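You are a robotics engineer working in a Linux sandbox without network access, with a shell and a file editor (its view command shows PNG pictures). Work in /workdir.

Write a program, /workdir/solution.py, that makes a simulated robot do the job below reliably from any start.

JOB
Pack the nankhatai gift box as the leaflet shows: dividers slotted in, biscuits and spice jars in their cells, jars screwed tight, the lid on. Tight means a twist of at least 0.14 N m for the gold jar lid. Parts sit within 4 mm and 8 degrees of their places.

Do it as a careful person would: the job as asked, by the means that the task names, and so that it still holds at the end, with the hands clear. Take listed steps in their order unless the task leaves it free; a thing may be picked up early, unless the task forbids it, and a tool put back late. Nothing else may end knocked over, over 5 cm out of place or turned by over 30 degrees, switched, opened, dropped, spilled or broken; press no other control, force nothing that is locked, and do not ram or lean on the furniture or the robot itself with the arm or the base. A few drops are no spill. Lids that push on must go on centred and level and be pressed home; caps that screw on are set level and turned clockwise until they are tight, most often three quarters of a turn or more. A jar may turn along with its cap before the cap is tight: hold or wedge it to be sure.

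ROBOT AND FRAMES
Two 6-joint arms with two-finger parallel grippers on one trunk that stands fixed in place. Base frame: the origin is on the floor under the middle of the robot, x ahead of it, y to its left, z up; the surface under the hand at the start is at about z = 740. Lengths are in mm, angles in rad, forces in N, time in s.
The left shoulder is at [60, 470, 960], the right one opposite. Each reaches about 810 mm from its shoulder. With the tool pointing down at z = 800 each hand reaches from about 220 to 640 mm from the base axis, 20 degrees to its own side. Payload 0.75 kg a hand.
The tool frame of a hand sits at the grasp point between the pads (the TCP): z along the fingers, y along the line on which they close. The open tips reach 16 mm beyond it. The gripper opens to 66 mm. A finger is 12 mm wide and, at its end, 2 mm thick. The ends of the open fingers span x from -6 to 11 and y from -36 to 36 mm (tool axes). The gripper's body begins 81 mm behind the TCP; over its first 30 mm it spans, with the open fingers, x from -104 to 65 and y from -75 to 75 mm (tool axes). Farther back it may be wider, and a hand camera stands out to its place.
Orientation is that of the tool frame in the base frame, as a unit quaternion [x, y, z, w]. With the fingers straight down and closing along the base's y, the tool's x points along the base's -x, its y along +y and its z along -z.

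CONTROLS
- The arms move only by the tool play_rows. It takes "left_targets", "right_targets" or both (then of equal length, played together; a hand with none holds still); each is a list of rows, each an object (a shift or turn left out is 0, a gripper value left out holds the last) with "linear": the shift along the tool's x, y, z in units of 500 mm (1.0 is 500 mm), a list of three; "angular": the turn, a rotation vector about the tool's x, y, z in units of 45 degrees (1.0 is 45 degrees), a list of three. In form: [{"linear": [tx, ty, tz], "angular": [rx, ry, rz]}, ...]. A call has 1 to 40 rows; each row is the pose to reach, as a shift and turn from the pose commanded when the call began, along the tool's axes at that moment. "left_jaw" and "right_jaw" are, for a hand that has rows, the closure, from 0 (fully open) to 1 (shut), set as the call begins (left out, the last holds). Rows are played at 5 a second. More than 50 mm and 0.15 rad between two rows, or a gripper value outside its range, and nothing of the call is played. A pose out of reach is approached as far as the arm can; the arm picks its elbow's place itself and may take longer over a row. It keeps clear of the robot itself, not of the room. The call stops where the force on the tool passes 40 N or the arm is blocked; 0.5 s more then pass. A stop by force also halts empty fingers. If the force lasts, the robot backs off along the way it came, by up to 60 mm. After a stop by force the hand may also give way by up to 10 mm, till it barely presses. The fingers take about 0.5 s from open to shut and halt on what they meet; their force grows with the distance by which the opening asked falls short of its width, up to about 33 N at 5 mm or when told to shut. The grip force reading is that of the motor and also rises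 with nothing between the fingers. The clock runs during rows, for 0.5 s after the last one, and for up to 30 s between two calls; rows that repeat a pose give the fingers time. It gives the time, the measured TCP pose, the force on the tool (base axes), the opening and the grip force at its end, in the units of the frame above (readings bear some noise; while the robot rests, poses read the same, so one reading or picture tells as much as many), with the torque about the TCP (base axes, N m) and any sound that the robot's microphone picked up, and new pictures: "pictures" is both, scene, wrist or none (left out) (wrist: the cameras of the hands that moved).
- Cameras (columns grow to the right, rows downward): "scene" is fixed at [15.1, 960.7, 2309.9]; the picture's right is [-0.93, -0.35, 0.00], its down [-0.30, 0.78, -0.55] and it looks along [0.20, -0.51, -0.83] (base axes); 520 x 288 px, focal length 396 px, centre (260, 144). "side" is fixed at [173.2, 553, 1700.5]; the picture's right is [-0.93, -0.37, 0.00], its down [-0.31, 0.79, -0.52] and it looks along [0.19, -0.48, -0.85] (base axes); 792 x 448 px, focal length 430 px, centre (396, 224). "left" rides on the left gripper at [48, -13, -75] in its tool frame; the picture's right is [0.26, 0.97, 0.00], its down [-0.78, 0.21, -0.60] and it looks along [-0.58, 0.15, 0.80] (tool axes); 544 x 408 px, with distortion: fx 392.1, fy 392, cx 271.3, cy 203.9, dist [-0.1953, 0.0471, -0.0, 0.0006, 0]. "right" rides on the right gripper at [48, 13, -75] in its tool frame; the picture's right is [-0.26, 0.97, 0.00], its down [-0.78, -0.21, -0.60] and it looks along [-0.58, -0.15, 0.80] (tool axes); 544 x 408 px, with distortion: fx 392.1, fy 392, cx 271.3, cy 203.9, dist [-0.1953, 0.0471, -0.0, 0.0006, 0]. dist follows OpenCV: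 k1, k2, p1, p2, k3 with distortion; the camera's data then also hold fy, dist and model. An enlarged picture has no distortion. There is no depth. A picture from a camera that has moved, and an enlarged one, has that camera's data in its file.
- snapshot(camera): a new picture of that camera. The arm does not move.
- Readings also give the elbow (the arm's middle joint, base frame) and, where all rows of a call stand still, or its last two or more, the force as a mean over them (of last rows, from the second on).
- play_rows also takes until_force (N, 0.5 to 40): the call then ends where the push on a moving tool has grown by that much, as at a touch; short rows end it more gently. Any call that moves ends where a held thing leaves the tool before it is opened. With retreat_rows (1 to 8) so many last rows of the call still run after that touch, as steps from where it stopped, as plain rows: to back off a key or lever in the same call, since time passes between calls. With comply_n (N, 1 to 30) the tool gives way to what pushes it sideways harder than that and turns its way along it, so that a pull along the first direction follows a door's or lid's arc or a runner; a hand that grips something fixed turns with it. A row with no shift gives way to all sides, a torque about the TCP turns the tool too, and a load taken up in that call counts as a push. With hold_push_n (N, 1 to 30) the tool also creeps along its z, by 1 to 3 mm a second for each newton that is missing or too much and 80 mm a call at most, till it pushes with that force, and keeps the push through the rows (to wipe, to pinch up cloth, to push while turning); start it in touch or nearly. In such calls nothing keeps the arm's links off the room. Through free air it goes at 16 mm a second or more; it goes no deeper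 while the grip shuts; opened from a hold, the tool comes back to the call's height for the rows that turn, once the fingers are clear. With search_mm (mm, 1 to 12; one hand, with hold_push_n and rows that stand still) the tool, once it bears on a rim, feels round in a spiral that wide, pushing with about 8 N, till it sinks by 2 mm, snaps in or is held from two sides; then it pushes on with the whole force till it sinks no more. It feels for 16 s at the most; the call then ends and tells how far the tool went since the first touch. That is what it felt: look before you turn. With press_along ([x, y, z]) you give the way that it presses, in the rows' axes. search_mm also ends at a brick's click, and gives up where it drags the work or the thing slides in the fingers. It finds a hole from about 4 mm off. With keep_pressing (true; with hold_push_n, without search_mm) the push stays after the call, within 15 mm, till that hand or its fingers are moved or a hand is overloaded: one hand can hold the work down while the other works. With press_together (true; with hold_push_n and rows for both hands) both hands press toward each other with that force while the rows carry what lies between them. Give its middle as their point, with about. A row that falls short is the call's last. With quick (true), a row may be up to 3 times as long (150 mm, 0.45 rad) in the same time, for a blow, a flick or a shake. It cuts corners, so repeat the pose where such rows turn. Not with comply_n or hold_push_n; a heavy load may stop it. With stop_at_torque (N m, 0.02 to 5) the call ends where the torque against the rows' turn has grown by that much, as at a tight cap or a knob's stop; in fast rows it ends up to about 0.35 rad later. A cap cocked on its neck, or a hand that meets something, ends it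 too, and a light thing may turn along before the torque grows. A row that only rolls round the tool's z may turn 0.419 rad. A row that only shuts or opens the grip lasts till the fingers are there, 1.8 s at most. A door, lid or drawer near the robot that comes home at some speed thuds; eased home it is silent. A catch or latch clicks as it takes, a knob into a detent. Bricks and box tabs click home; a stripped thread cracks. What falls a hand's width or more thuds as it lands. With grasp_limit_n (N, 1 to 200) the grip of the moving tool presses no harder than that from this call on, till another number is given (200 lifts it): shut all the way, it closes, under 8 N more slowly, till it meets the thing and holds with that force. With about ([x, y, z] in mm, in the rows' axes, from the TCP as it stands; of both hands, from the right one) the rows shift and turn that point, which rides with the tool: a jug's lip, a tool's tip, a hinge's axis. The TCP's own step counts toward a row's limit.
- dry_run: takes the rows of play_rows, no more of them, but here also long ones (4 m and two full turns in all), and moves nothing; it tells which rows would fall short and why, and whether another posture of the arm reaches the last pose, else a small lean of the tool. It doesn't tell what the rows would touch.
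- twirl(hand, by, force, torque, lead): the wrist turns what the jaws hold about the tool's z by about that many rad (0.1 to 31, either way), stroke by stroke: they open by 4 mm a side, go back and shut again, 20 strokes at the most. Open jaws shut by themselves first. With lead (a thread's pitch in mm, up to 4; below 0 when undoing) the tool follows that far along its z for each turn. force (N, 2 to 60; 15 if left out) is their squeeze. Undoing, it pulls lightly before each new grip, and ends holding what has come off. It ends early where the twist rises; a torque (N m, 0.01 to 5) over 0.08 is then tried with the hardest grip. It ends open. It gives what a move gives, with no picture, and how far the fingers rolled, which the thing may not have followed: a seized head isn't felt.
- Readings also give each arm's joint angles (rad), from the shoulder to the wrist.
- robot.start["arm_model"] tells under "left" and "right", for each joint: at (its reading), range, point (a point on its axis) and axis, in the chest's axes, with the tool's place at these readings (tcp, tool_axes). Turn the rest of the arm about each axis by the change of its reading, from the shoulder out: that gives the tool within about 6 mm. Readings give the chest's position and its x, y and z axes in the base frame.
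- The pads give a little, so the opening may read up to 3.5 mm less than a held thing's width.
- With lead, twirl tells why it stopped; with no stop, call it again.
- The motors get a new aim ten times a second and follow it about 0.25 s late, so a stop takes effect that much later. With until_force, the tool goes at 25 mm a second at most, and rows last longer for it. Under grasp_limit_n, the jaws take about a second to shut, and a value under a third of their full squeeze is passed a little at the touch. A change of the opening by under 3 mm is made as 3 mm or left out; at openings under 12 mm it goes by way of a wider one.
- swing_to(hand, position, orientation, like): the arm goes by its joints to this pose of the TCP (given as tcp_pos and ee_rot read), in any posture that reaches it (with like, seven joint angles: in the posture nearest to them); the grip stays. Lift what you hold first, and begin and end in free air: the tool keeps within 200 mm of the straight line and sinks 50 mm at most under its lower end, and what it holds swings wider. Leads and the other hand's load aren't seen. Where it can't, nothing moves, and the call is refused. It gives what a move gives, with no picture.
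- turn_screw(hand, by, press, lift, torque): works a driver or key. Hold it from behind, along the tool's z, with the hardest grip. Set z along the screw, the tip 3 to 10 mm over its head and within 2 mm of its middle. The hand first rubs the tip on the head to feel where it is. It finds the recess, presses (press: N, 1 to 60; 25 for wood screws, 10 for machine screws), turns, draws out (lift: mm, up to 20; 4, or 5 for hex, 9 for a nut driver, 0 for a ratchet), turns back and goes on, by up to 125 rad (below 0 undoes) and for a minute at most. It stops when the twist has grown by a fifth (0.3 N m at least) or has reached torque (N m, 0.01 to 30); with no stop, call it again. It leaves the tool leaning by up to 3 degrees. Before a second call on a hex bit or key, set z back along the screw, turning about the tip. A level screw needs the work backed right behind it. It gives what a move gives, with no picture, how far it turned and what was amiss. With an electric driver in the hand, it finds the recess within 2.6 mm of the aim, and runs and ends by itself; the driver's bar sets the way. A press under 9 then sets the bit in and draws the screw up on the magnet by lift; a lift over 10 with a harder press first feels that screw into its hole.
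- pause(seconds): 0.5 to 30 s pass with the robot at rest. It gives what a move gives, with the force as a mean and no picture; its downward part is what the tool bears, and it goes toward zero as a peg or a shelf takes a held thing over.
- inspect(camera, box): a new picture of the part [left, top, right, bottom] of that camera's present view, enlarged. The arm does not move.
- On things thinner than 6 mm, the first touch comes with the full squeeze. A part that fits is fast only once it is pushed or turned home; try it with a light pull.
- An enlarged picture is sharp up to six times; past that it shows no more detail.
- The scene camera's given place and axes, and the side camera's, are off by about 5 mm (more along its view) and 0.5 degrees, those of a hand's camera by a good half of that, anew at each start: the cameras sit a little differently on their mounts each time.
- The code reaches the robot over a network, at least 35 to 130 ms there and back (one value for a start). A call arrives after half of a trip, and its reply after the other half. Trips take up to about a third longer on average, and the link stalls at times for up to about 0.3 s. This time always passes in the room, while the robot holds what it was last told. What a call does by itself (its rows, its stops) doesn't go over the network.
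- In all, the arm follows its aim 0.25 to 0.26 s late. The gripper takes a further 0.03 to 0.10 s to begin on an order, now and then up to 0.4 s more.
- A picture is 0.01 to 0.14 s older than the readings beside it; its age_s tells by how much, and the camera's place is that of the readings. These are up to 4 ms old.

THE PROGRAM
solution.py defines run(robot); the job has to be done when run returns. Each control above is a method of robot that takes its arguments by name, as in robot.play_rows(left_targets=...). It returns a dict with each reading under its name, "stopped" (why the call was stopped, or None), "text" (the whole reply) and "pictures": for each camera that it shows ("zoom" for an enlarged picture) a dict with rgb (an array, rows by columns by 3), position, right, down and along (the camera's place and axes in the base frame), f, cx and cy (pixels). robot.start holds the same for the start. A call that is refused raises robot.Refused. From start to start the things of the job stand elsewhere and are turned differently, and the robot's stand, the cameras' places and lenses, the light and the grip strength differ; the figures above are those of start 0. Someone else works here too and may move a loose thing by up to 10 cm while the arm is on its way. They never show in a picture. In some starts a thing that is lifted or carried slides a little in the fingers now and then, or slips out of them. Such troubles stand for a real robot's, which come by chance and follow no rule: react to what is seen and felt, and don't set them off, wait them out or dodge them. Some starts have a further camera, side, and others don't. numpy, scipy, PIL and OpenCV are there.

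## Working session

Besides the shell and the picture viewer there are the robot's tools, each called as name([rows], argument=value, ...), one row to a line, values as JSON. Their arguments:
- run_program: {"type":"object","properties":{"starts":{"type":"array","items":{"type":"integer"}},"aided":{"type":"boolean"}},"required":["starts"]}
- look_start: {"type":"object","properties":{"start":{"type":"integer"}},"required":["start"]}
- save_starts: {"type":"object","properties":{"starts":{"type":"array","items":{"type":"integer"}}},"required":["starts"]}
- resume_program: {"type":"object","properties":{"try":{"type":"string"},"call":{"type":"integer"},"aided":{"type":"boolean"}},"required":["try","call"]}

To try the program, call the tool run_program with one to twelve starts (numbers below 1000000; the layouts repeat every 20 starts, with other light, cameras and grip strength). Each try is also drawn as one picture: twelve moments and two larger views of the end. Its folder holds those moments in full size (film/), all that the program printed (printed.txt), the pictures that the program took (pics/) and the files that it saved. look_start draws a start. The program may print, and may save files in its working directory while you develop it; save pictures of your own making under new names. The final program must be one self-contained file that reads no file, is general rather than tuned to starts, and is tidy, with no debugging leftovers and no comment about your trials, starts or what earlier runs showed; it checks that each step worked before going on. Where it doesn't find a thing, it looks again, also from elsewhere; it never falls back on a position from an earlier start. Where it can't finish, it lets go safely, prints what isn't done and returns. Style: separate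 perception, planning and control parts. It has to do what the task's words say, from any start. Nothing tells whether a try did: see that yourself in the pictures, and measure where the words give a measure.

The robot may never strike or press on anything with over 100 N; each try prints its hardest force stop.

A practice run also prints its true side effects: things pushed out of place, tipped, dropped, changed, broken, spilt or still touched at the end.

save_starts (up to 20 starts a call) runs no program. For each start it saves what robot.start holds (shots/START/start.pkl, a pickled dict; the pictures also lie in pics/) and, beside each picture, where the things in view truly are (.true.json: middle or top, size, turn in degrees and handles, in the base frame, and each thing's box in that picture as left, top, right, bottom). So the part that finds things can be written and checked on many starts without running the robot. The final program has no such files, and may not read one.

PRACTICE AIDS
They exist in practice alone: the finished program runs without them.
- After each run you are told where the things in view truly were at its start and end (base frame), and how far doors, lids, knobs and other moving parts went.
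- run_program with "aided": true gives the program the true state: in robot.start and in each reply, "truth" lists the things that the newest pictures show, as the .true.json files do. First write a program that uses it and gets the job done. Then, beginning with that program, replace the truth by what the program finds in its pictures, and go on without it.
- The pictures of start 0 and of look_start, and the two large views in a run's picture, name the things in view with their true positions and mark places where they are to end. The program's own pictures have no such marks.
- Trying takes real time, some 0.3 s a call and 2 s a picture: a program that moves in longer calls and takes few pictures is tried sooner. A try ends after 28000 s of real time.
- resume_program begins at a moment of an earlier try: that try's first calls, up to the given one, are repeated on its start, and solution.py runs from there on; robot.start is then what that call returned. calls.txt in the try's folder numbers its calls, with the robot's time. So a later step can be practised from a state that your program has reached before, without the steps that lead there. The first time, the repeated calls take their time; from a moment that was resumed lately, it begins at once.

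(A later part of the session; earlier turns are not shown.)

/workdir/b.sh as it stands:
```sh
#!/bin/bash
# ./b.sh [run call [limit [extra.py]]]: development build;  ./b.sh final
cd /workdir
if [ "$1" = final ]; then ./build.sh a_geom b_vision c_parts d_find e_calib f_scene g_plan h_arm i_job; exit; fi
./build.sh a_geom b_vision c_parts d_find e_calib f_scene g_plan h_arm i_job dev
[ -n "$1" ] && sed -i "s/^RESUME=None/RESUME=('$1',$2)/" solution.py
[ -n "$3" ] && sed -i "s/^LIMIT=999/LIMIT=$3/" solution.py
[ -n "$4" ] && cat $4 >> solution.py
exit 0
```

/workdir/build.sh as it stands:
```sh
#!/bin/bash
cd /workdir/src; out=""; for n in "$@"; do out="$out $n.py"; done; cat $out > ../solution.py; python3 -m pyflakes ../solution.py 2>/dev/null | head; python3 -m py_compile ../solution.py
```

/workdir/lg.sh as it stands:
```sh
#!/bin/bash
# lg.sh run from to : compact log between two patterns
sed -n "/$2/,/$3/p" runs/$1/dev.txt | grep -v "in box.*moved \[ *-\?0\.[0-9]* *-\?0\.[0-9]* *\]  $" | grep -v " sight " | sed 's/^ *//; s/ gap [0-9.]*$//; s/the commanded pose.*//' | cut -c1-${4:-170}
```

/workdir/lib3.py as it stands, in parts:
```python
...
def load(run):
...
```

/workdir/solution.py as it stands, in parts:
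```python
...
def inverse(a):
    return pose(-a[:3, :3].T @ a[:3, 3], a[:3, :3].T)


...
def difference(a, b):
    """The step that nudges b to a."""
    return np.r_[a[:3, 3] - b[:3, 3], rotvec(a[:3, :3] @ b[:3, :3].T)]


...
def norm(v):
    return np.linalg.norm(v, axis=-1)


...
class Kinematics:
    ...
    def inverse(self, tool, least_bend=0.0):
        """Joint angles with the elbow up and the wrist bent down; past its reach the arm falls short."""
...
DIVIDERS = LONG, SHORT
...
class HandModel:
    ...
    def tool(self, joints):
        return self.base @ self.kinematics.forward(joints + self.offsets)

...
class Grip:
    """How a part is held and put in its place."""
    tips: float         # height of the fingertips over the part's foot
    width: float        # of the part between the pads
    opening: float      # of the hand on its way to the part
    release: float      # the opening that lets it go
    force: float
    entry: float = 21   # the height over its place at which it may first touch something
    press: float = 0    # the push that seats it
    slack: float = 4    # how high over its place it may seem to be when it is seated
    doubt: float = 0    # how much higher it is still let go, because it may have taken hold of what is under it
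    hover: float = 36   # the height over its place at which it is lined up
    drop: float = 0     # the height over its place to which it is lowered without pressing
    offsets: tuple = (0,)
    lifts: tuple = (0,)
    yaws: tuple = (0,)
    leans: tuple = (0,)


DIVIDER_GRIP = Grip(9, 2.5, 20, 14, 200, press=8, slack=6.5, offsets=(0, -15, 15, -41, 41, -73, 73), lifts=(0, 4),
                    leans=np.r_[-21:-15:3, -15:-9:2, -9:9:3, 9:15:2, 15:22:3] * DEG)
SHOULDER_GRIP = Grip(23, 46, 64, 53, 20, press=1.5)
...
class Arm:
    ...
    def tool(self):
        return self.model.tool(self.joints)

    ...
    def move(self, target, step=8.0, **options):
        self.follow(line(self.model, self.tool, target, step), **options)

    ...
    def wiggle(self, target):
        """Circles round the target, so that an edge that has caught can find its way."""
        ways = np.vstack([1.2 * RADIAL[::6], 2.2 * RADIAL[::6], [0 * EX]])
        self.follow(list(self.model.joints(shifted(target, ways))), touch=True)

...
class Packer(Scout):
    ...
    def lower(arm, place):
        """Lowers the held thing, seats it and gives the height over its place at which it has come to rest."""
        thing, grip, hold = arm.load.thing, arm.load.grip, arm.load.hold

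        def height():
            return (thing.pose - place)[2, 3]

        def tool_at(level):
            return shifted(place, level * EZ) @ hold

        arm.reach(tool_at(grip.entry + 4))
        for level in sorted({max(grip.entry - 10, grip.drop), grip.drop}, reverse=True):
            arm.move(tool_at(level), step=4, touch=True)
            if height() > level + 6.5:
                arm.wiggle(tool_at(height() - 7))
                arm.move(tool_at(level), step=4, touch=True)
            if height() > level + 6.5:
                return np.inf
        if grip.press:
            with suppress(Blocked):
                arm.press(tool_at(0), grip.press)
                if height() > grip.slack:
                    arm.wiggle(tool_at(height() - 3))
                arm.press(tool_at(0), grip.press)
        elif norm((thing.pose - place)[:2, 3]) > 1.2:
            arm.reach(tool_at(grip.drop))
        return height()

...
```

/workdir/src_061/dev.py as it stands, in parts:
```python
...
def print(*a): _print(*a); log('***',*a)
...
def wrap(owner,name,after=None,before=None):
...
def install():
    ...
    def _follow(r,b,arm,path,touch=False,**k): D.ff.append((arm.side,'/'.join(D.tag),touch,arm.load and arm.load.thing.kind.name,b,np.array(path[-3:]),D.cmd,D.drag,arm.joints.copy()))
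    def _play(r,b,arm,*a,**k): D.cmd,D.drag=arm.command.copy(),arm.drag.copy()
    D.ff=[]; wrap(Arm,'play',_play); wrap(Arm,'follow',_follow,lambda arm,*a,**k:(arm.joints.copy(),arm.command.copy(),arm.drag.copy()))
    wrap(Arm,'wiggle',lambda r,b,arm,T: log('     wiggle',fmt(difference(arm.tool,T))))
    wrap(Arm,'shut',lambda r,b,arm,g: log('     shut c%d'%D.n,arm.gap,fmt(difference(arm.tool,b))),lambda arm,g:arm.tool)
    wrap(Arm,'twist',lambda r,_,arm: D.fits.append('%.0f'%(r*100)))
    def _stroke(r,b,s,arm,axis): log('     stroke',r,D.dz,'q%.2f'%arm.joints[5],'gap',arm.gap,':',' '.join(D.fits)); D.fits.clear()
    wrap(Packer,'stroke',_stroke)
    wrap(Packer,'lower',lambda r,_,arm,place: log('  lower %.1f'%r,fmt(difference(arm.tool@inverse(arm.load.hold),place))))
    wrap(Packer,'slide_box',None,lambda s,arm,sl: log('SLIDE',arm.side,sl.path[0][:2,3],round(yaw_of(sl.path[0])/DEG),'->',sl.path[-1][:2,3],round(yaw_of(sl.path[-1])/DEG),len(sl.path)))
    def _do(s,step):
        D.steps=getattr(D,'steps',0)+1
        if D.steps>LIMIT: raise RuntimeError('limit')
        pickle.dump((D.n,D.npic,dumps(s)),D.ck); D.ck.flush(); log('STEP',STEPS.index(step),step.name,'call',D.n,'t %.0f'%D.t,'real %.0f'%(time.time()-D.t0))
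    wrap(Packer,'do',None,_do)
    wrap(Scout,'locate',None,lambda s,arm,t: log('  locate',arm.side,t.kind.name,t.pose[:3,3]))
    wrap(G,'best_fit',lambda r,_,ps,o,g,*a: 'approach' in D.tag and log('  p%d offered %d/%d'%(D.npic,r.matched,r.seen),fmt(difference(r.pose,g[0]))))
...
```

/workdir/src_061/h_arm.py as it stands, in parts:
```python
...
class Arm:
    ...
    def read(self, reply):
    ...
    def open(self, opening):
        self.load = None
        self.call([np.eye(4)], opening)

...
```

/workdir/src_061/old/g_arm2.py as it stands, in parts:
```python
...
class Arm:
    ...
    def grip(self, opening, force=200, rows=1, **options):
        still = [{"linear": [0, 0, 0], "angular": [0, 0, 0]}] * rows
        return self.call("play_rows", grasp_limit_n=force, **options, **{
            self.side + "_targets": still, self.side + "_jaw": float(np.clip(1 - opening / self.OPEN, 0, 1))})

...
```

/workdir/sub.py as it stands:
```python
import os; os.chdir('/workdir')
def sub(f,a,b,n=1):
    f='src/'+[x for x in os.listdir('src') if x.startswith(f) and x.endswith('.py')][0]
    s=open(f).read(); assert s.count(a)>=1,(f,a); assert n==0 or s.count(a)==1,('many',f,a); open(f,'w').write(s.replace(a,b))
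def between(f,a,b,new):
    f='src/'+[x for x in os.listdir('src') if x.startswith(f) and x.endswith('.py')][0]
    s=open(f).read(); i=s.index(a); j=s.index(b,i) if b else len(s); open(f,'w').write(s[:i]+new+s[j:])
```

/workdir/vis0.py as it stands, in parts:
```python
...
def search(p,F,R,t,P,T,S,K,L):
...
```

View /workdir/v/o.png

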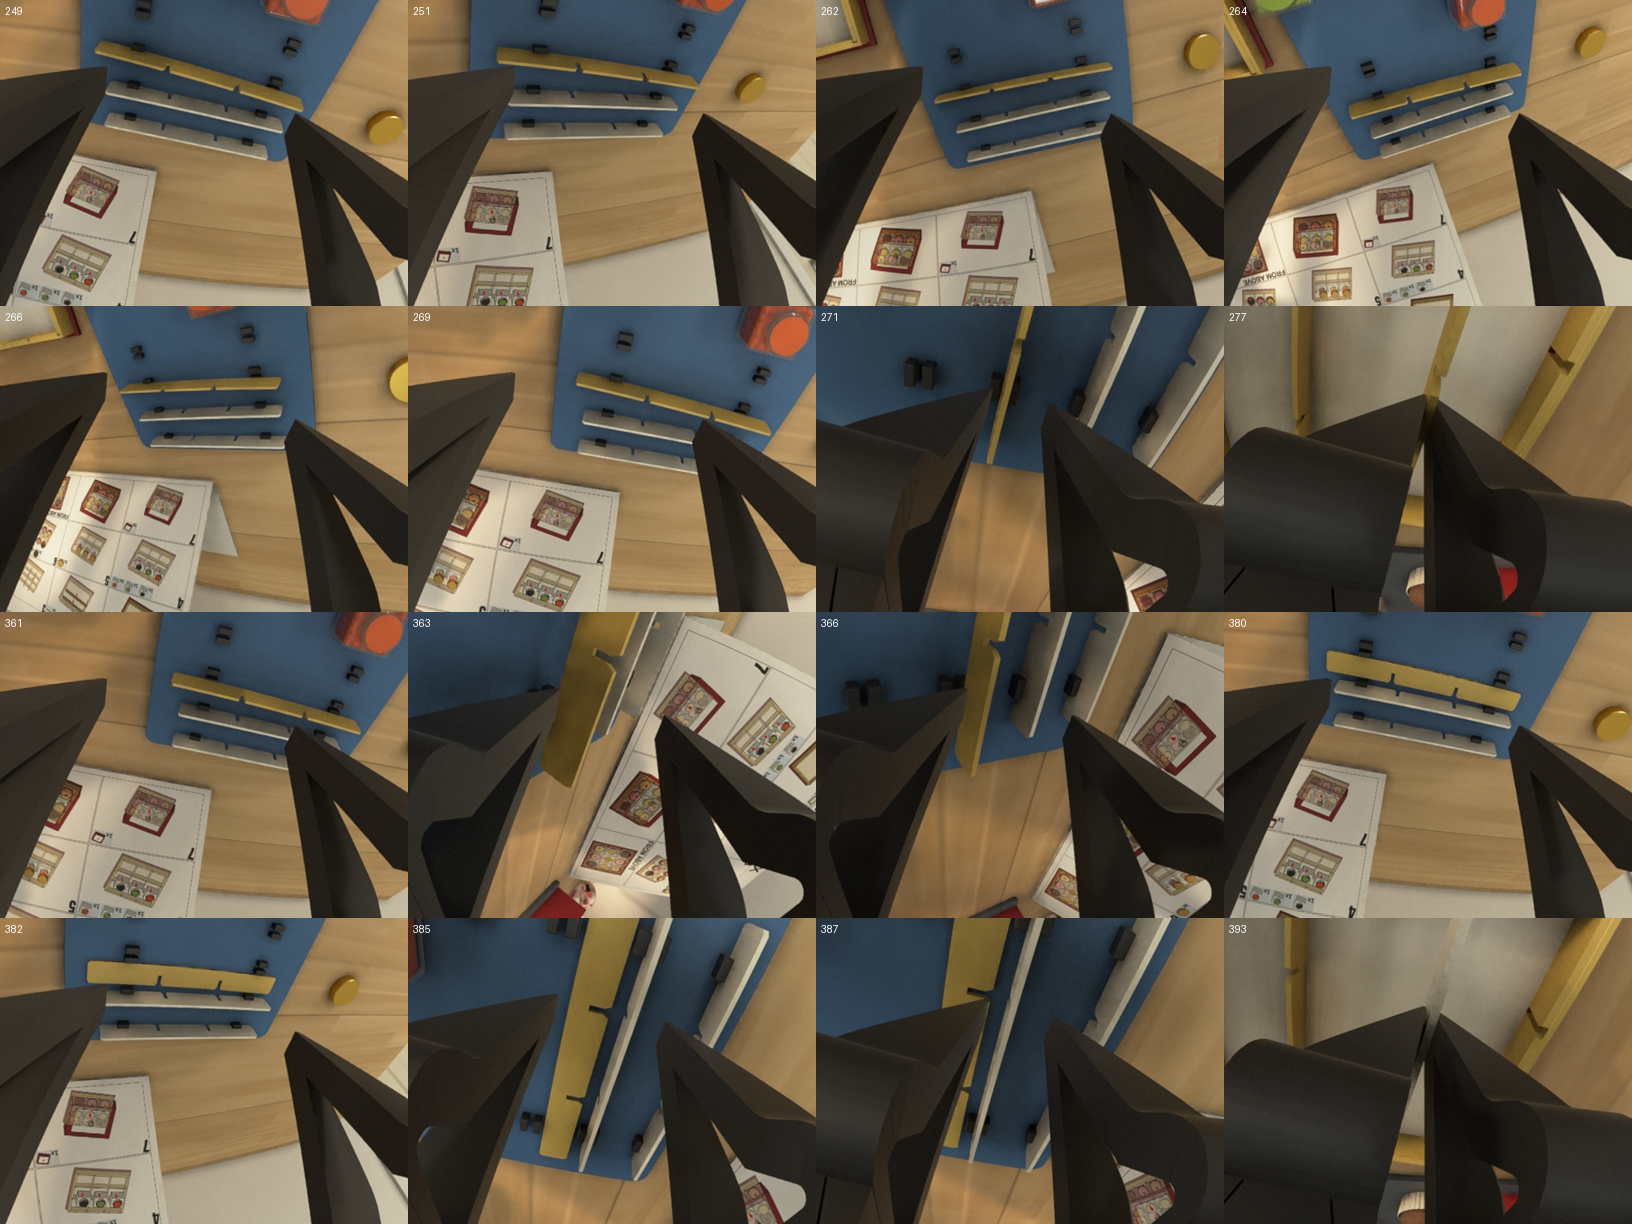

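```bash
cd /workdir && python3 - <<'E'
import glob,re,pickle,numpy as np
rows=[]
for d in sorted(glob.glob('runs/0[456]*/dev.txt')):
    L=open(d).read().split('\n'); step=''
    T={}
    try:
        f=open(d.replace('dev.txt','truth.pkl'),'rb')
        while 1:
            n,t=pickle.load(f); T[n]=t
    except (EOFError,FileNotFoundError): pass
    for i,l in enumerate(L):
        if l.startswith('STEP'): step=' '.join(l.split()[2:4])
        if 'divider' in step and l.startswith('  lower') and 'inf' not in l:
            h=float(l.split()[1]); nb=[x for x in L[i+1:i+4] if 'in box' in x and 'divider' in x]
            pre=[x for x in L[i-4:i] if 'move' in x]
            if not nb: continue
            p=int(re.search(r'p(\d+)',nb[0])[1])
            tz=[(x['centre'][2],x['tilt']) for x in T.get(p,[]) if x['name']==step and x['centre'][2]<800 and any(y['name']=='gift box' and np.hypot(*(np.subtract(y['centre'],x['centre'])[:2]))<50 for y in T[p])]
            rows.append((h,d[5:-8],step,re.findall(r'\[[^\]]*\]',pre[-1])[0] if pre else '',re.findall(r'\[[^\]]*\]',nb[0])[0],tz))
print(len(rows),np.percentile([r[0] for r in rows],[5,25,50,75,90,95,99]))
for r in sorted(rows,reverse=True)[:22]: print(*r)
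E
```

```text
193 [-0.8   -0.2    0.3    0.7    1.3    1.98   5.324]
5.8 061_start439 short divider [-0.3 -1.0 5.8 -0.2 0.1 -0.0] [-0.1 -0.5 -0.3 0.1 -0.1 -0.1] [(756.0, 180)]
5.6 040_start172 long divider [0.5 -1.3 5.9 -0.3 -0.3 -0.2] [0.5 0.2 -0.3 -0.0 -0.1 -0.1] [(756.0, 0), (756.0, 0)]
5.3 056_start302 long divider [0.6 -1.8 5.5 -0.3 -0.5 -0.3] [0.2 -2.3 0.7 0.0 -1.0 -1.2] [(767.0, 6)]
3.8 046_start211 short divider [1.4 -0.8 5.0 -0.1 -0.6 0.5] [0.6 -0.1 -1.4 0.2 0.0 0.0] [(756.0, 180), (756.0, 180)]
3.5 046_start217 long divider [2.1 -0.6 3.7 -0.1 -0.0 -0.2] [-1.3 0.3 -0.3 0.0 0.8 0.2] [(756.0, 0), (756.0, 0)]
3.2 046_start201 short divider [2.3 1.4 3.4 0.4 -0.4 -0.1] [-0.7 2.1 -1.5 0.1 0.1 -0.1] [(756.0, 180), (756.0, 180)]
3.0 061_start427 short divider [0.5 -0.2 3.4 -0.4 -0.2 0.1] [0.2 1.0 -0.1 -0.2 -0.0 -0.0] []
2.8 046_start218 long divider [1.5 -1.2 3.1 -0.0 -0.3 0.1] [0.9 0.7 -1.5 0.0 0.5 0.1] [(756.0, 0)]
2.3 040_start169 short divider [0.1 -1.0 2.5 -0.4 -0.2 -0.2] [0.4 -0.1 -0.1 0.0 -0.1 -0.1] [(756.0, 180)]
2.1 061_start434 long divider [-0.5 1.7 2.2 0.3 -0.0 0.0] [-0.2 0.2 2.6 0.0 -0.1 -0.0] [(756.0, 0), (756.0, 0)]
1.9 040_start165 long divider [1.7 -1.0 2.7 -0.5 -0.5 0.1] [-1.6 0.5 -1.2 0.0 0.2 -0.0] [(756.0, 0)]
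1.7 046_start217 short divider [1.0 -1.5 4.8 -0.7 -0.3 -0.2] [0.5 -0.3 0.9 0.5 -0.0 -0.1] [(756.0, 180)]
1.7 040_start173 long divider [-0.3 -0.6 1.8 -0.1 0.1 -0.0] [0.6 0.3 0.7 0.0 -0.0 -0.0] [(756.0, 0)]
1.5 046_start201 short divider [-0.3 0.8 2.1 0.2 0.1 -0.4] [-0.3 -1.0 1.4 -0.5 0.0 0.0] [(756.0, 180)]
1.5 040_start163 short divider [-0.8 -0.7 1.5 -0.0 0.1 0.0] [0.6 -0.3 -0.1 -0.3 -0.0 -0.0] [(756.0, 180), (756.0, 180)]
1.4 061_start406 short divider [-0.2 0.7 1.5 -0.0 -0.1 -0.0] [0.1 -0.1 0.3 -0.0 -0.0 -0.0] [(756.0, 180)]
1.4 056_start314 short divider [0.4 -0.5 4.5 -0.2 -0.1 0.0] [0.0 0.5 0.3 0.1 -0.0 -0.2] [(756.0, 180)]
1.4 056_start304 long divider [0.4 -0.5 4.3 -0.1 -0.5 -0.4] [-0.3 0.0 0.2 -0.0 -0.6 -0.2] [(756.0, 0)]
1.3 061_start439 short divider [-0.2 -0.8 3.3 -0.3 -0.2 0.1] [0.0 0.5 0.1 -0.0 -0.0 0.3] []
1.3 056_start302 short divider [0.9 -0.6 2.4 -0.1 -0.1 0.1] [0.2 -0.5 -0.4 0.1 -0.0 0.2] [(756.0, 180)]
1.3 046_start216 short divider [-0.4 0.5 1.5 0.2 0.1 0.1] [0.7 -0.1 1.4 -0.5 -0.0 0.1] []
1.2 061_start421 short divider [0.3 0.4 1.5 0.1 0.1 -0.1] [-0.3 -0.1 0.9 0.1 -0.0 0.1] [(756.0, 180)]
```

```bash
cd /workdir && python3 - <<'E'
from sub import *
sub('g_','''    slack: float = 4    # how high''','''    snug: float = 0     # the height over its place below which it is pressed on even if it sticks
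    slack: float = 4    # how high''')
sub('g_','''DIVIDER_GRIP = Grip(9, 2.5, 20, 14, 200, press=8, slack=6.5, offsets=(0, -15, 15, -41, 41, -73, 73), lifts=(0, 4),
                    leans=''','''DIVIDER_GRIP = Grip(9, 2.5, 20, 14, 200, press=8, snug=12, slack=6.5,
                    offsets=(0, -15, 15, -41, 41, -73, 73), lifts=(0, 4),
                    leans=''')
sub('i_','''            if height() > level + 6.5:
                arm.wiggle(tool_at(height() - 7))
                arm.move(tool_at(level), step=4, touch=True)
            if height() > level + 6.5:
                return np.inf
''','''            stuck = max(level + 6.5, grip.snug)
            if height() > stuck:
                arm.wiggle(tool_at(height() - 7))
                arm.move(tool_at(level), step=4, touch=True)
            if height() > stuck:
                return np.inf
''')
sub('dev','''    wrap(Packer,'lower',lambda r,_,arm,place: log('  lower %.1f'%r,fmt(difference(arm.tool@inverse(arm.load.hold),place))))''','''    def _lower(r,_,arm,place):
        log('  lower %.1f'%r,fmt(difference(arm.tool@inverse(arm.load.hold),place)),'hold',arm.load.hold[:3,3])
        if r>3.5 and arm.load.thing.shape in DIVIDERS and D.truth:
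            arm.robot.snapshot(camera=arm.side); log('    TRUTH',[(x['name'],x['centre'],x['yaw'],x['tilt']) for x in D.truth if x['name']=='gift box' or 'divider' in x['name'] and norm(np.subtract(x['centre'],place[:3,3]))<70])
    wrap(Packer,'lower',_lower)''')
E
./b.sh && sed -i 's/^LIMIT=999/LIMIT=4/' solution.py && python3 -c "import ast;ast.parse(open('solution.py').read())" && grep -n "^LIMIT" solution.py
```

```text
2637:LIMIT=4
```

run_program(starts=[441,421,439,201,203,422,172,302], aided=true)

```text
start 441: the program ran to its end; ended at 391 s after 196 calls; force stops 0; side effects: none; picture: runs/063_start441/film.png
truly, at the start (base frame, mm): gift box middle [498.0, -83.0, 753.0], turned -93.0 degrees; long divider middle [490.0, 185.0, 758.0], turned -94.0 degrees; long divider middle [530.0, 182.0, 758.0], turned -94.0 degrees; short divider middle [570.0, 180.0, 758.0], turned -94.0 degrees; short divider middle [610.0, 177.0, 758.0], turned -94.0 degrees; square saffron jar middle [443.0, 233.0, 770.0], turned -1.0 degrees; square pistachio jar middle [371.0, 91.0, 770.0], turned 80.0 degrees; square clove jar middle [333.0, 306.0, 770.0], turned -135.0 degrees; cardamom biscuit case middle [335.0, -536.0, 756.0], turned -153.0 degrees; rose biscuit case middle [300.0, -246.0, 764.0], turned -34.0 degrees; cocoa biscuit case middle [317.0, -437.0, 764.0], turned -90.0 degrees; cocoa biscuit case middle [387.0, -273.0, 764.0], turned -90.0 degrees; rose biscuit case middle [494.0, -531.0, 756.0], turned -166.0 degrees; cardamom biscuit case middle [317.0, -355.0, 764.0], turned -90.0 degrees; gift box lid middle [532.0, -355.0, 786.0], turned -90.0 degrees; gold jar lid middle [558.0, 393.0, 746.0], turned -176.0 degrees
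truly, at the end (base frame, mm): gift box middle [331.0, -46.0, 753.0], turned -101.0 degrees; long divider middle [303.0, -41.0, 756.0], turned -101.0 degrees; long divider middle [359.0, -51.0, 757.0], turned -101.0 degrees; short divider middle [336.0, -15.0, 756.0], turned -11.0 degrees; short divider middle [324.0, -78.0, 767.0], turned -12.0 degrees; square saffron jar middle [440.0, 234.0, 770.0], turned 0.0 degrees; square pistachio jar middle [368.0, 91.0, 770.0], turned 80.0 degrees; square clove jar middle [330.0, 306.0, 770.0], turned -135.0 degrees; cardamom biscuit case middle [335.0, -536.0, 756.0], turned -153.0 degrees; rose biscuit case middle [300.0, -246.0, 764.0], turned -34.0 degrees; cocoa biscuit case middle [317.0, -437.0, 764.0], turned -90.0 degrees; cocoa biscuit case middle [387.0, -273.0, 764.0], turned -90.0 degrees; rose biscuit case middle [494.0, -531.0, 756.0], turned -166.0 degrees; cardamom biscuit case middle [317.0, -355.0, 764.0], turned -90.0 degrees; gift box lid middle [532.0, -355.0, 786.0], turned -90.0 degrees; gold jar lid middle [558.0, 393.0, 746.0], turned -176.0 degrees
The short divider isn't in its place.
Giving up: limit.
Not done: short divider in its place; saffron jar in its place; pistachio jar in its place; clove jar in its place; lid on the saffron jar; lid on the pistachio jar; lid on the clove jar; saffron jar screwed tight; pistachio jar screwed tight; clove jar screwed tight; cocoa biscuit in its place; rose biscuit in its place; cardamom biscuit in its place; cardamom biscuit in its place; rose biscuit in its place; cocoa biscuit in its place; box lid in its place.

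start 421: the program ran to its end; ended at 461 s after 232 calls; force stops 0; side effects: none; picture: runs/063_start421/film.png
truly, at the start (base frame, mm): gift box middle [498.0, -83.0, 753.0], turned -93.0 degrees; long divider middle [490.0, 185.0, 758.0], turned -94.0 degrees; long divider middle [530.0, 182.0, 758.0], turned -94.0 degrees; short divider middle [570.0, 180.0, 758.0], turned -94.0 degrees; short divider middle [610.0, 177.0, 758.0], turned -94.0 degrees; square saffron jar middle [443.0, 233.0, 770.0], turned -1.0 degrees; square pistachio jar middle [371.0, 91.0, 770.0], turned 80.0 degrees; square clove jar middle [333.0, 306.0, 770.0], turned -135.0 degrees; cardamom biscuit case middle [335.0, -536.0, 756.0], turned -153.0 degrees; rose biscuit case middle [300.0, -246.0, 764.0], turned -34.0 degrees; cocoa biscuit case middle [317.0, -437.0, 764.0], turned -90.0 degrees; cocoa biscuit case middle [387.0, -273.0, 764.0], turned -90.0 degrees; rose biscuit case middle [494.0, -531.0, 756.0], turned -166.0 degrees; cardamom biscuit case middle [317.0, -355.0, 764.0], turned -90.0 degrees; gift box lid middle [532.0, -355.0, 786.0], turned -90.0 degrees; gold jar lid middle [558.0, 393.0, 746.0], turned -176.0 degrees
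truly, at the end (base frame, mm): gift box middle [327.0, -49.0, 753.0], turned -100.0 degrees; long divider middle [299.0, -44.0, 756.0], turned -100.0 degrees; long divider middle [355.0, -54.0, 756.0], turned -100.0 degrees; short divider middle [333.0, -19.0, 756.0], turned -10.0 degrees; short divider middle [322.0, -79.0, 756.0], turned -10.0 degrees; square saffron jar middle [440.0, 234.0, 770.0], turned 0.0 degrees; square pistachio jar middle [368.0, 91.0, 770.0], turned 80.0 degrees; square clove jar middle [329.0, 306.0, 770.0], turned -135.0 degrees; cardamom biscuit case middle [335.0, -536.0, 756.0], turned -153.0 degrees; rose biscuit case middle [300.0, -246.0, 764.0], turned -34.0 degrees; cocoa biscuit case middle [317.0, -437.0, 764.0], turned -90.0 degrees; cocoa biscuit case middle [387.0, -273.0, 764.0], turned -90.0 degrees; rose biscuit case middle [494.0, -531.0, 756.0], turned -166.0 degrees; cardamom biscuit case middle [317.0, -355.0, 764.0], turned -90.0 degrees; gift box lid middle [532.0, -355.0, 786.0], turned -90.0 degrees; gold jar lid middle [558.0, 393.0, 746.0], turned -176.0 degrees
Giving up: limit.
Not done: saffron jar in its place; pistachio jar in its place; clove jar in its place; lid on the saffron jar; lid on the pistachio jar; lid on the clove jar; saffron jar screwed tight; pistachio jar screwed tight; clove jar screwed tight; cocoa biscuit in its place; rose biscuit in its place; cardamom biscuit in its place; cardamom biscuit in its place; rose biscuit in its place; cocoa biscuit in its place; box lid in its place.

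start 439: the program ran to its end; ended at 412 s after 189 calls; force stops 0; side effects: none; picture: runs/063_start439/film.png
truly, at the start (base frame, mm): gift box middle [477.0, 35.0, 753.0], turned -94.0 degrees; long divider middle [480.0, 300.0, 758.0], turned -90.0 degrees; long divider middle [520.0, 300.0, 758.0], turned -90.0 degrees; short divider middle [560.0, 300.0, 758.0], turned -90.0 degrees; short divider middle [600.0, 300.0, 758.0], turned -90.0 degrees; square saffron jar middle [403.0, 379.0, 770.0], turned 81.0 degrees; square pistachio jar middle [424.0, 197.0, 770.0], turned 44.0 degrees; square clove jar middle [316.0, 438.0, 766.0], turned 176.0 degrees; cardamom biscuit case middle [386.0, -239.0, 764.0], turned -89.0 degrees; rose biscuit case middle [315.0, -158.0, 764.0], turned -89.0 degrees; cocoa biscuit case middle [441.0, -404.0, 756.0], turned 106.0 degrees; cocoa biscuit case middle [385.0, -157.0, 764.0], turned -89.0 degrees; rose biscuit case middle [347.0, -373.0, 762.0], turned 112.0 degrees; cardamom biscuit case middle [313.0, -260.0, 764.0], turned -59.0 degrees; gift box lid middle [531.0, -236.0, 786.0], turned -89.0 degrees; gold jar lid middle [399.0, 454.0, 746.0], turned -109.0 degrees
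truly, at the end (base frame, mm): 
Giving up: limit.
Not done: saffron jar in its place; pistachio jar in its place; clove jar in its place; lid on the saffron jar; lid on the pistachio jar; lid on the clove jar; saffron jar screwed tight; pistachio jar screwed tight; clove jar screwed tight; cocoa biscuit in its place; rose biscuit in its place; cardamom biscuit in its place; cardamom biscuit in its place; rose biscuit in its place; cocoa biscuit in its place; box lid in its place.

start 201: the program ran to its end; ended at 419 s after 209 calls; force stops 0; side effects: none; picture: runs/063_start201/film.png
truly, at the start (base frame, mm): gift box middle [498.0, -83.0, 753.0], turned -93.0 degrees; long divider middle [490.0, 185.0, 758.0], turned -94.0 degrees; long divider middle [530.0, 183.0, 758.0], turned -94.0 degrees; short divider middle [570.0, 180.0, 758.0], turned -94.0 degrees; short divider middle [610.0, 177.0, 758.0], turned -94.0 degrees; square saffron jar middle [443.0, 233.0, 770.0], turned -1.0 degrees; square pistachio jar middle [370.0, 91.0, 770.0], turned 80.0 degrees; square clove jar middle [333.0, 306.0, 770.0], turned -135.0 degrees; cardamom biscuit case middle [336.0, -536.0, 756.0], turned -153.0 degrees; rose biscuit case middle [300.0, -246.0, 764.0], turned -34.0 degrees; cocoa biscuit case middle [317.0, -437.0, 764.0], turned -90.0 degrees; cocoa biscuit case middle [387.0, -273.0, 764.0], turned -90.0 degrees; rose biscuit case middle [494.0, -530.0, 756.0], turned -166.0 degrees; cardamom biscuit case middle [317.0, -355.0, 764.0], turned -90.0 degrees; gift box lid middle [532.0, -355.0, 786.0], turned -90.0 degrees; gold jar lid middle [558.0, 393.0, 746.0], turned -176.0 degrees
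truly, at the end (base frame, mm): gift box middle [328.0, -53.0, 753.0], turned -101.0 degrees; long divider middle [300.0, -47.0, 756.0], turned -101.0 degrees; long divider middle [357.0, -58.0, 756.0], turned -101.0 degrees; short divider middle [334.0, -23.0, 756.0], turned -11.0 degrees; short divider middle [323.0, -84.0, 756.0], turned -11.0 degrees; square saffron jar middle [437.0, 235.0, 770.0], turned 0.0 degrees; square pistachio jar middle [367.0, 92.0, 770.0], turned 80.0 degrees; square clove jar middle [326.0, 306.0, 770.0], turned -135.0 degrees; cardamom biscuit case middle [336.0, -536.0, 756.0], turned -153.0 degrees; rose biscuit case middle [300.0, -246.0, 764.0], turned -34.0 degrees; cocoa biscuit case middle [317.0, -437.0, 764.0], turned -90.0 degrees; cocoa biscuit case middle [387.0, -273.0, 764.0], turned -90.0 degrees; rose biscuit case middle [494.0, -530.0, 756.0], turned -166.0 degrees; cardamom biscuit case middle [317.0, -355.0, 764.0], turned -90.0 degrees; gift box lid middle [532.0, -355.0, 786.0], turned -90.0 degrees; gold jar lid middle [558.0, 393.0, 746.0], turned -176.0 degrees
The short divider has caught on something.
Giving up: limit.
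Not done: saffron jar in its place; pistachio jar in its place; clove jar in its place; lid on the saffron jar; lid on the pistachio jar; lid on the clove jar; saffron jar screwed tight; pistachio jar screwed tight; clove jar screwed tight; cocoa biscuit in its place; rose biscuit in its place; cardamom biscuit in its place; cardamom biscuit in its place; rose biscuit in its place; cocoa biscuit in its place; box lid in its place.

start 203: the program ran to its end; ended at 431 s after 214 calls; force stops 0; side effects: none; picture: runs/063_start203/film.png
truly, at the start (base frame, mm): gift box middle [513.0, -26.0, 753.0], turned 83.0 degrees; long divider middle [480.0, 250.0, 758.0], turned -90.0 degrees; long divider middle [520.0, 250.0, 758.0], turned -90.0 degrees; short divider middle [560.0, 250.0, 758.0], turned -90.0 degrees; short divider middle [600.0, 250.0, 758.0], turned -90.0 degrees; square saffron jar middle [419.0, 258.0, 770.0], turned -73.0 degrees; square pistachio jar middle [410.0, 170.0, 770.0], turned -90.0 degrees; square clove jar middle [458.0, 409.0, 762.0], turned -81.0 degrees; cardamom biscuit case middle [305.0, -487.0, 756.0], turned 104.0 degrees; rose biscuit case middle [282.0, -222.0, 762.0], turned -97.0 degrees; cocoa biscuit case middle [326.0, -391.0, 764.0], turned -88.0 degrees; cocoa biscuit case middle [392.0, -225.0, 764.0], turned -88.0 degrees; rose biscuit case middle [391.0, -341.0, 764.0], turned 96.0 degrees; cardamom biscuit case middle [324.0, -309.0, 764.0], turned -88.0 degrees; gift box lid middle [542.0, -359.0, 786.0], turned -86.0 degrees; gold jar lid middle [359.0, 401.0, 746.0], turned 180.0 degrees
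truly, at the end (base frame, mm): gift box middle [340.0, 16.0, 753.0], turned 91.0 degrees; long divider middle [312.0, 15.0, 756.0], turned -89.0 degrees; long divider middle [369.0, 16.0, 756.0], turned -89.0 degrees; short divider middle [340.0, 47.0, 756.0], turned 1.0 degrees; short divider middle [341.0, -15.0, 756.0], turned 1.0 degrees; square saffron jar middle [418.0, 258.0, 770.0], turned -73.0 degrees; square pistachio jar middle [409.0, 170.0, 770.0], turned -90.0 degrees; square clove jar middle [458.0, 409.0, 762.0], turned -81.0 degrees; cardamom biscuit case middle [305.0, -487.0, 756.0], turned 104.0 degrees; rose biscuit case middle [282.0, -222.0, 762.0], turned -97.0 degrees; cocoa biscuit case middle [326.0, -391.0, 764.0], turned -88.0 degrees; cocoa biscuit case middle [392.0, -225.0, 764.0], turned -88.0 degrees; rose biscuit case middle [391.0, -341.0, 764.0], turned 96.0 degrees; cardamom biscuit case middle [324.0, -309.0, 764.0], turned -88.0 degrees; gift box lid middle [542.0, -359.0, 786.0], turned -86.0 degrees; gold jar lid middle [359.0, 401.0, 746.0], turned 180.0 degrees
The long divider has caught on something.
The long divider has caught on something.
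Giving up: limit.
Not done: saffron jar in its place; pistachio jar in its place; clove jar in its place; lid on the saffron jar; lid on the pistachio jar; lid on the clove jar; saffron jar screwed tight; pistachio jar screwed tight; clove jar screwed tight; cocoa biscuit in its place; rose biscuit in its place; cardamom biscuit in its place; cardamom biscuit in its place; rose biscuit in its place; cocoa biscuit in its place; box lid in its place.

start 422: the program ran to its end; ended at 389 s after 183 calls; force stops 0; side effects: none; picture: runs/063_start422/film.png
truly, at the start (base frame, mm): gift box middle [524.0, 40.0, 753.0], turned 177.0 degrees; long divider middle [480.0, 300.0, 758.0], turned -90.0 degrees; long divider middle [520.0, 300.0, 758.0], turned -90.0 degrees; short divider middle [560.0, 300.0, 758.0], turned -90.0 degrees; short divider middle [600.0, 300.0, 758.0], turned -90.0 degrees; square saffron jar middle [310.0, 452.0, 762.0], turned -90.0 degrees; square pistachio jar middle [433.0, 212.0, 770.0], turned 151.0 degrees; square clove jar middle [413.0, 289.0, 770.0], turned 18.0 degrees; cardamom biscuit case middle [388.0, -284.0, 764.0], turned 73.0 degrees; rose biscuit case middle [277.0, -144.0, 762.0], turned 40.0 degrees; cocoa biscuit case middle [342.0, -363.0, 764.0], turned 77.0 degrees; cocoa biscuit case middle [387.0, -173.0, 764.0], turned -90.0 degrees; rose biscuit case middle [445.0, -425.0, 756.0], turned 7.0 degrees; cardamom biscuit case middle [295.0, -272.0, 764.0], turned -123.0 degrees; gift box lid middle [532.0, -255.0, 786.0], turned -90.0 degrees; gold jar lid middle [485.0, 453.0, 746.0], turned -129.0 degrees
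truly, at the end (base frame, mm): 
Giving up: limit.
Not done: saffron jar in its place; pistachio jar in its place; clove jar in its place; lid on the saffron jar; lid on the pistachio jar; lid on the clove jar; saffron jar screwed tight; pistachio jar screwed tight; clove jar screwed tight; cocoa biscuit in its place; rose biscuit in its place; cardamom biscuit in its place; cardamom biscuit in its place; rose biscuit in its place; cocoa biscuit in its place; box lid in its place.

start 172: the program ran to its end; ended at 410 s after 192 calls; force stops 0; side effects: none; picture: runs/063_start172/film.png
truly, at the start (base frame, mm): gift box middle [466.0, 42.0, 753.0], turned -86.0 degrees; long divider middle [480.0, 300.0, 758.0], turned -90.0 degrees; long divider middle [520.0, 300.0, 758.0], turned -90.0 degrees; short divider middle [560.0, 300.0, 758.0], turned -90.0 degrees; short divider middle [600.0, 300.0, 758.0], turned -90.0 degrees; square saffron jar middle [367.0, 318.0, 770.0], turned -8.0 degrees; square pistachio jar middle [418.0, 238.0, 770.0], turned -96.0 degrees; square clove jar middle [435.0, 398.0, 770.0], turned -96.0 degrees; cardamom biscuit case middle [387.0, -255.0, 764.0], turned -90.0 degrees; rose biscuit case middle [317.0, -173.0, 764.0], turned -90.0 degrees; cocoa biscuit case middle [385.0, -349.0, 764.0], turned -120.0 degrees; cocoa biscuit case middle [431.0, -136.0, 764.0], turned -128.0 degrees; rose biscuit case middle [317.0, -439.0, 756.0], turned -71.0 degrees; cardamom biscuit case middle [317.0, -255.0, 764.0], turned -90.0 degrees; gift box lid middle [554.0, -335.0, 785.0], turned -76.0 degrees; gold jar lid middle [311.0, 450.0, 746.0], turned 91.0 degrees
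truly, at the end (base frame, mm): 
Giving up: limit.
Not done: saffron jar in its place; pistachio jar in its place; clove jar in its place; lid on the saffron jar; lid on the pistachio jar; lid on the clove jar; saffron jar screwed tight; pistachio jar screwed tight; clove jar screwed tight; cocoa biscuit in its place; rose biscuit in its place; cardamom biscuit in its place; cardamom biscuit in its place; rose biscuit in its place; cocoa biscuit in its place; box lid in its place.

start 302: the program ran to its end; ended at 384 s after 185 calls; force stops 0; side effects: none; picture: runs/063_start302/film.png
truly, at the start (base frame, mm): gift box middle [524.0, 40.0, 753.0], turned 177.0 degrees; long divider middle [480.0, 300.0, 758.0], turned -90.0 degrees; long divider middle [520.0, 300.0, 758.0], turned -90.0 degrees; short divider middle [560.0, 300.0, 758.0], turned -90.0 degrees; short divider middle [600.0, 300.0, 758.0], turned -90.0 degrees; square saffron jar middle [310.0, 452.0, 762.0], turned -90.0 degrees; square pistachio jar middle [433.0, 212.0, 770.0], turned 151.0 degrees; square clove jar middle [413.0, 289.0, 770.0], turned 18.0 degrees; cardamom biscuit case middle [388.0, -284.0, 764.0], turned 73.0 degrees; rose biscuit case middle [277.0, -144.0, 762.0], turned 40.0 degrees; cocoa biscuit case middle [342.0, -363.0, 764.0], turned 77.0 degrees; cocoa biscuit case middle [387.0, -173.0, 764.0], turned -90.0 degrees; rose biscuit case middle [445.0, -425.0, 756.0], turned 7.0 degrees; cardamom biscuit case middle [295.0, -272.0, 764.0], turned -123.0 degrees; gift box lid middle [532.0, -255.0, 786.0], turned -90.0 degrees; gold jar lid middle [485.0, 453.0, 746.0], turned -129.0 degrees
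truly, at the end (base frame, mm): 
Giving up: limit.
Not done: saffron jar in its place; pistachio jar in its place; clove jar in its place; lid on the saffron jar; lid on the pistachio jar; lid on the clove jar; saffron jar screwed tight; pistachio jar screwed tight; clove jar screwed tight; cocoa biscuit in its place; rose biscuit in its place; cardamom biscuit in its place; cardamom biscuit in its place; rose biscuit in its place; cocoa biscuit in its place; box lid in its place.
```

```bash
cd /workdir && ./lg.sh 063_start441 "STEP" "END" 260 | grep -v "locate\|resting\|refit\|shut" | head -80; for s in 421 439 201 203 422 172 302; do echo == $s; grep -B6 -A1 -E "lower (inf|[3-9]|[1-9][0-9])" runs/063_start$s/dev.txt | sed 's/^ *//; s/ gap [0-9.]*$//' | cut -c1-300; done
```

```text
STEP 1 long divider in its place call 86 t 137 real 323
SLIDE right [494.5 -83.8] -92 -> [320. -50.] -100 18
p42 box 263/314 w0.78 [0.4 -0.6 0.1 -0.0 -0.0 -0.1] 
p43 box 34/34 w0.60 [-0.8 -0.1 -0.1 -0.0 0.0 0.1] 
move c91 [-1.2 0.8 -1.9 0.4 0.1 -0.0] e1.08 tilt 0
move c96 [-0.9 -0.9 -4.2 -0.3 0.1 -0.2] e1.77 tilt 1
p44 box 278/282 w0.97 [0.5 1.1 0.7 -0.1 0.0 -0.4] 
move c104 [0.7 0.9 -0.0 -0.2 -0.0 -0.1] e1.36 tilt 0
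move c105 [0.0 -1.3 -0.2 0.3 -0.4 0.0] e1.36 tilt 0
move c107 [-0.9 1.1 -3.8 0.3 0.4 0.1] e1.35 tilt 1
p47 held 15/20 15/20 15/20 15/20 [-0.0 -0.1 0.0 -0.0 -0.0 -0.0] 
p47 box 71/71 w0.00 [0.1 -0.0 0.4 0.0 -0.0 -0.0] BAD
p48 box 279/283 w0.97 [-0.3 0.0 0.3 -0.1 0.1 -0.1] 
p49 held 16/20 16/20 16/20 16/20 [-0.0 0.0 0.0 -0.0 0.0 0.0] 
p49 box 62/62 w0.62 [0.2 -0.5 0.6 0.0 -0.0 -0.1] 
move c116 [1.8 2.0 -1.3 0.3 -0.1 -0.3] e1.00 tilt 1
move c117 [0.8 0.1 -0.3 -0.0 0.0 0.3] e0.99 tilt 1
move c118 [-0.3 1.1 -1.4 0.2 0.1 0.2] e1.00 tilt 1
move c119 [0.1 0.4 0.6 -0.0 -0.1 0.0] e1.01 tilt 1
press 8 [0.0 0.4 0.4 -0.0 -0.1 0.0] [-1.3, 3.7, 16.0]
press 8 [-0.1 0.5 0.4 0.1 -0.0 0.1] [-1.9, 4.0, 17.3]
lower 0.4 [-0.0 0.5 0.4 0.1 -0.0 0.1] hold [12.  -0.1 23.9]
p50 box 324/354 w0.83 [0.4 0.6 0.3 -0.0 -0.0 -0.1] 
STEP 0 long divider in its place call 126 t 252 real 540
move c131 [-0.9 -1.1 0.3 -0.2 0.1 -0.1] e1.27 tilt 6
move c132 [2.1 0.4 1.3 -0.3 -0.1 0.2] e1.27 tilt 6
move c134 [-1.0 1.2 -4.6 0.5 0.3 -0.2] e1.26 tilt 6
p53 held 20/29 20/29 20/29 20/29 [0.0 -0.1 0.0 -0.0 -0.0 -0.0] 
p53 box 102/103 w0.79 [-0.4 -0.3 0.6 0.0 -0.0 0.2] 
move c137 [0.3 1.6 -1.9 0.1 0.2 -0.1] e1.02 tilt 6
move c138 [1.3 0.8 -0.5 -0.0 -0.1 0.2] e1.02 tilt 6
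move c139 [-0.9 -0.3 -0.1 0.1 -0.1 0.2] e1.01 tilt 6
move c140 [0.4 -1.5 5.1 -0.6 -0.2 -0.3] e1.02 tilt 6
move c141 [0.9 0.2 3.1 -0.1 0.0 -0.4] e1.02 tilt 6
press 8 [0.1 1.6 0.2 0.3 0.0 -0.2] [5.5, -10.0, 12.8]
press 8 [0.2 1.6 0.1 0.3 0.0 -0.2] [5.2, -8.2, 15.8]
lower -0.1 [-0.0 1.8 -0.1 0.3 0.0 -0.2] hold [40.3 -0.1 26.4]
p54 box 409/467 w0.78 [-0.0 1.9 0.4 -0.1 -0.0 -0.2] 
p54 in box long divider 79/93 [-1.5 -0.5 1.1 0.0 0.2 0.0] moved [-0.  -1.2]  
STEP 3 short divider in its place call 148 t 302 real 622
move c153 [1.7 -0.5 2.9 -0.2 -0.5 -0.2] e0.86 tilt 6
move c154 [-1.0 1.1 0.2 -0.0 -0.0 0.1] e0.88 tilt 6
move c156 [0.3 1.3 -4.4 0.3 0.6 0.1] e0.85 tilt 6
p57 held 16/20 17/21 17/21 17/21 [0.0 -0.2 0.0 -0.0 -0.0 -0.0] 
p57 box 158/182 w0.78 [-0.3 0.3 -0.2 -0.0 0.0 0.0] 
move c159 [0.1 0.3 -0.7 -0.3 -0.2 0.0] e1.12 tilt 6
move c160 [-0.8 1.4 -1.0 0.3 0.1 0.2] e1.12 tilt 6
move c161 [-0.2 0.8 1.0 0.2 0.1 0.2] e1.12 tilt 6
press 8 [-0.1 0.7 0.8 0.5 0.2 0.2] [-3.7, 6.9, 16.5]
press 8 [-0.1 0.7 0.8 0.5 0.2 0.2] [-3.1, 6.0, 16.4]
lower 0.8 [-0.2 0.9 0.8 0.5 0.2 0.2] hold [ 0.2 -0.2 25.7]
p58 box 444/535 w0.69 [0.1 1.4 0.0 -0.1 -0.0 -0.1] 
p58 in box short divider 48/71 [-0.3 -0.6 1.1 0.1 -0.0 0.1] moved [-0.2 -1. ]  
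STEP 2 short divider in its place call 168 t 345 real 704
move c173 [-0.8 0.2 0.1 0.2 0.0 0.0] e0.84 tilt 12
move c174 [-0.4 -1.1 -0.0 -0.2 0.3 -0.1] e0.83 tilt 12
move c176 [3.7 0.2 -0.7 -0.2 -0.5 0.0] e0.80 tilt 13
p61 held 25/28 25/28 25/28 25/28 [0.0 -0.2 0.0 -0.0 -0.0 -0.1] 
p61 box 239/279 w0.77 [-0.5 -0.2 0.6 -0.0 0.0 -0.0] 
move c179 [1.4 1.9 -0.9 -0.0 0.2 0.3] e1.00 tilt 12
move c180 [0.7 2.1 -1.1 0.1 0.2 0.1] e1.00 tilt 12
move c181 [-0.5 -0.2 1.2 0.2 0.2 0.1] e0.98 tilt 12
move c182 [1.0 -2.9 4.3 -0.3 -0.5 -0.5] e0.98 tilt 12
move c183 [1.2 -4.1 7.0 -0.9 -0.8 -0.5] e0.99 tilt 12
press 8 [0.6 -2.8 6.1 -0.5 -0.3 -0.2] [1.1, -3.5, 14.1]
press 8 [0.5 -2.7 6.1 -0.5 -0.3 -0.2] [1.4, -7.0, 15.7]
lower 6.4 [0.6 -3.0 6.4 -0.5 -0.3 -0.2] hold [39.7 -0.2 25.6]
TRUTH [('gift box', [331.0, -46.0, 753.0], -101.0, 0), ('long divider', [303.0, -41.0, 756.0], -101.0, 0), ('long divider', [359.0, -51.0, 756.0], -101.0, 0), ('short divider', [336.0, -15.0, 756.0], -11.0, 180), ('short divider', [324.0, -78.0, 767.0], -12.0,
p62 box 476/643 w0.61 [0.9 -1.8 0.6 0.1 0.3 0.6] 
p62 in box short divider 68/79 [3.5 3.1 5.6 5.9 -0.0 -1.4] moved [ 1.6 -0.8]  OFF
p63 box 315/458 w0.59 [0.1 0.4 0.2 -0.1 0.1 -0.0] 
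p63 in box short divider 74/87 [3.5 2.4 7.7 7.1 -0.0 -1.1] moved [-0.7  0.2]  OFF
p64 box 339/499 w0.57 [-0.7 0.3 -0.1 0.1 0.3 -0.0] 
p64 in box short divider 72/83 [3.2 2.8 8.2 7.2 -0.0 -0.9] moved [0.4 0.2]  OFF
*** The short divider isn't in its place.
*** Giving up: limit.
*** Not done: short divider in its place; saffron jar in its place; pistachio jar in its place; clove jar in its place; lid on the saffron jar; lid on the pistachio jar; lid on the clove jar; saffron jar screwed tight; pistachio jar screwed tight; clove jar sc
END calls 196 pics 64 t 391 real 784
== 421
== 439
== 201
move c164 [2.2 2.2 -0.8 0.1 -0.3 0.3] e1.09 tilt 7
move c165 [0.1 2.3 -2.7 0.3 0.0 0.1] e1.09 tilt 7
move c166 [-0.5 -0.4 0.6 0.0 0.4 -0.2] e1.07 tilt 7
move c167 [0.3 -2.7 10.6 -0.6 0.0 -0.2] e1.08 tilt 7
wiggle [1.1 -4.3 7.5 -0.8 -0.4 -0.1]
move c169 [1.2 -4.7 10.7 -1.1 -0.6 -0.0] e1.08 tilt 7
lower inf [1.5 -5.2 21.7 -1.1 -0.6 -0.0] hold [-2.5 -0.1 27.7]
TRUTH [('gift box', [328.0, -51.0, 753.0], -101.0, 0), ('long divider', [300.0, -45.0, 756.0], -101.0, 0), ('long divider', [357.0, -57.0, 756.0], -101.0, 0), ('short divider', [335.0, -25.0, 777.0], -11.0, 180)]
== 203
wiggle [1.2 -1.4 2.4 -0.5 -0.7 -0.2]
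move c138 [1.1 -1.3 2.6 -0.5 -0.6 -0.2] e0.99 tilt 0
move c139 [4.0 -3.9 11.2 -1.3 -1.2 -0.1] e0.99 tilt 0
press 8 [3.2 -3.0 11.1 -1.2 -0.8 -0.0] [4.6, -8.7, 10.8]
wiggle [2.1 -1.2 3.3 -0.5 -0.3 0.1]
press 8 [2.0 -0.8 11.1 -0.5 -0.5 0.1] [7.4, -10.2, 12.1]
lower 11.1 [2.2 -1.0 11.1 -0.5 -0.5 0.1] hold [-2.5 -0.1 25.9]
TRUTH [('gift box', [339.0, 13.0, 753.0], 90.0, 0), ('long divider', [311.0, 13.0, 756.0], -90.0, 0), ('long divider', [371.0, 8.0, 767.0], -90.0, 7)]
--
move c149 [-0.6 -0.6 0.9 -0.3 -0.1 0.1] e1.01 tilt 0
move c150 [-1.0 2.0 0.9 0.4 0.3 -0.4] e1.01 tilt 0
move c151 [0.4 1.3 10.8 0.3 -0.0 -0.3] e1.01 tilt 0
press 8 [0.7 0.9 10.8 0.1 -0.0 -0.1] [5.5, -8.3, 17.1]
wiggle [0.9 -0.0 3.1 0.0 -0.1 -0.3]
press 8 [1.0 0.2 10.7 0.1 -0.2 -0.1] [4.5, -6.5, 17.5]
lower 10.7 [1.1 0.3 10.7 0.1 -0.2 -0.1] hold [-2.5 -0.5 25.9]
TRUTH [('gift box', [340.0, 16.0, 753.0], 90.0, 0), ('long divider', [311.0, 16.0, 756.0], -89.0, 0), ('long divider', [369.0, 12.0, 767.0], -90.0, 6)]
== 422
== 172
== 302
```

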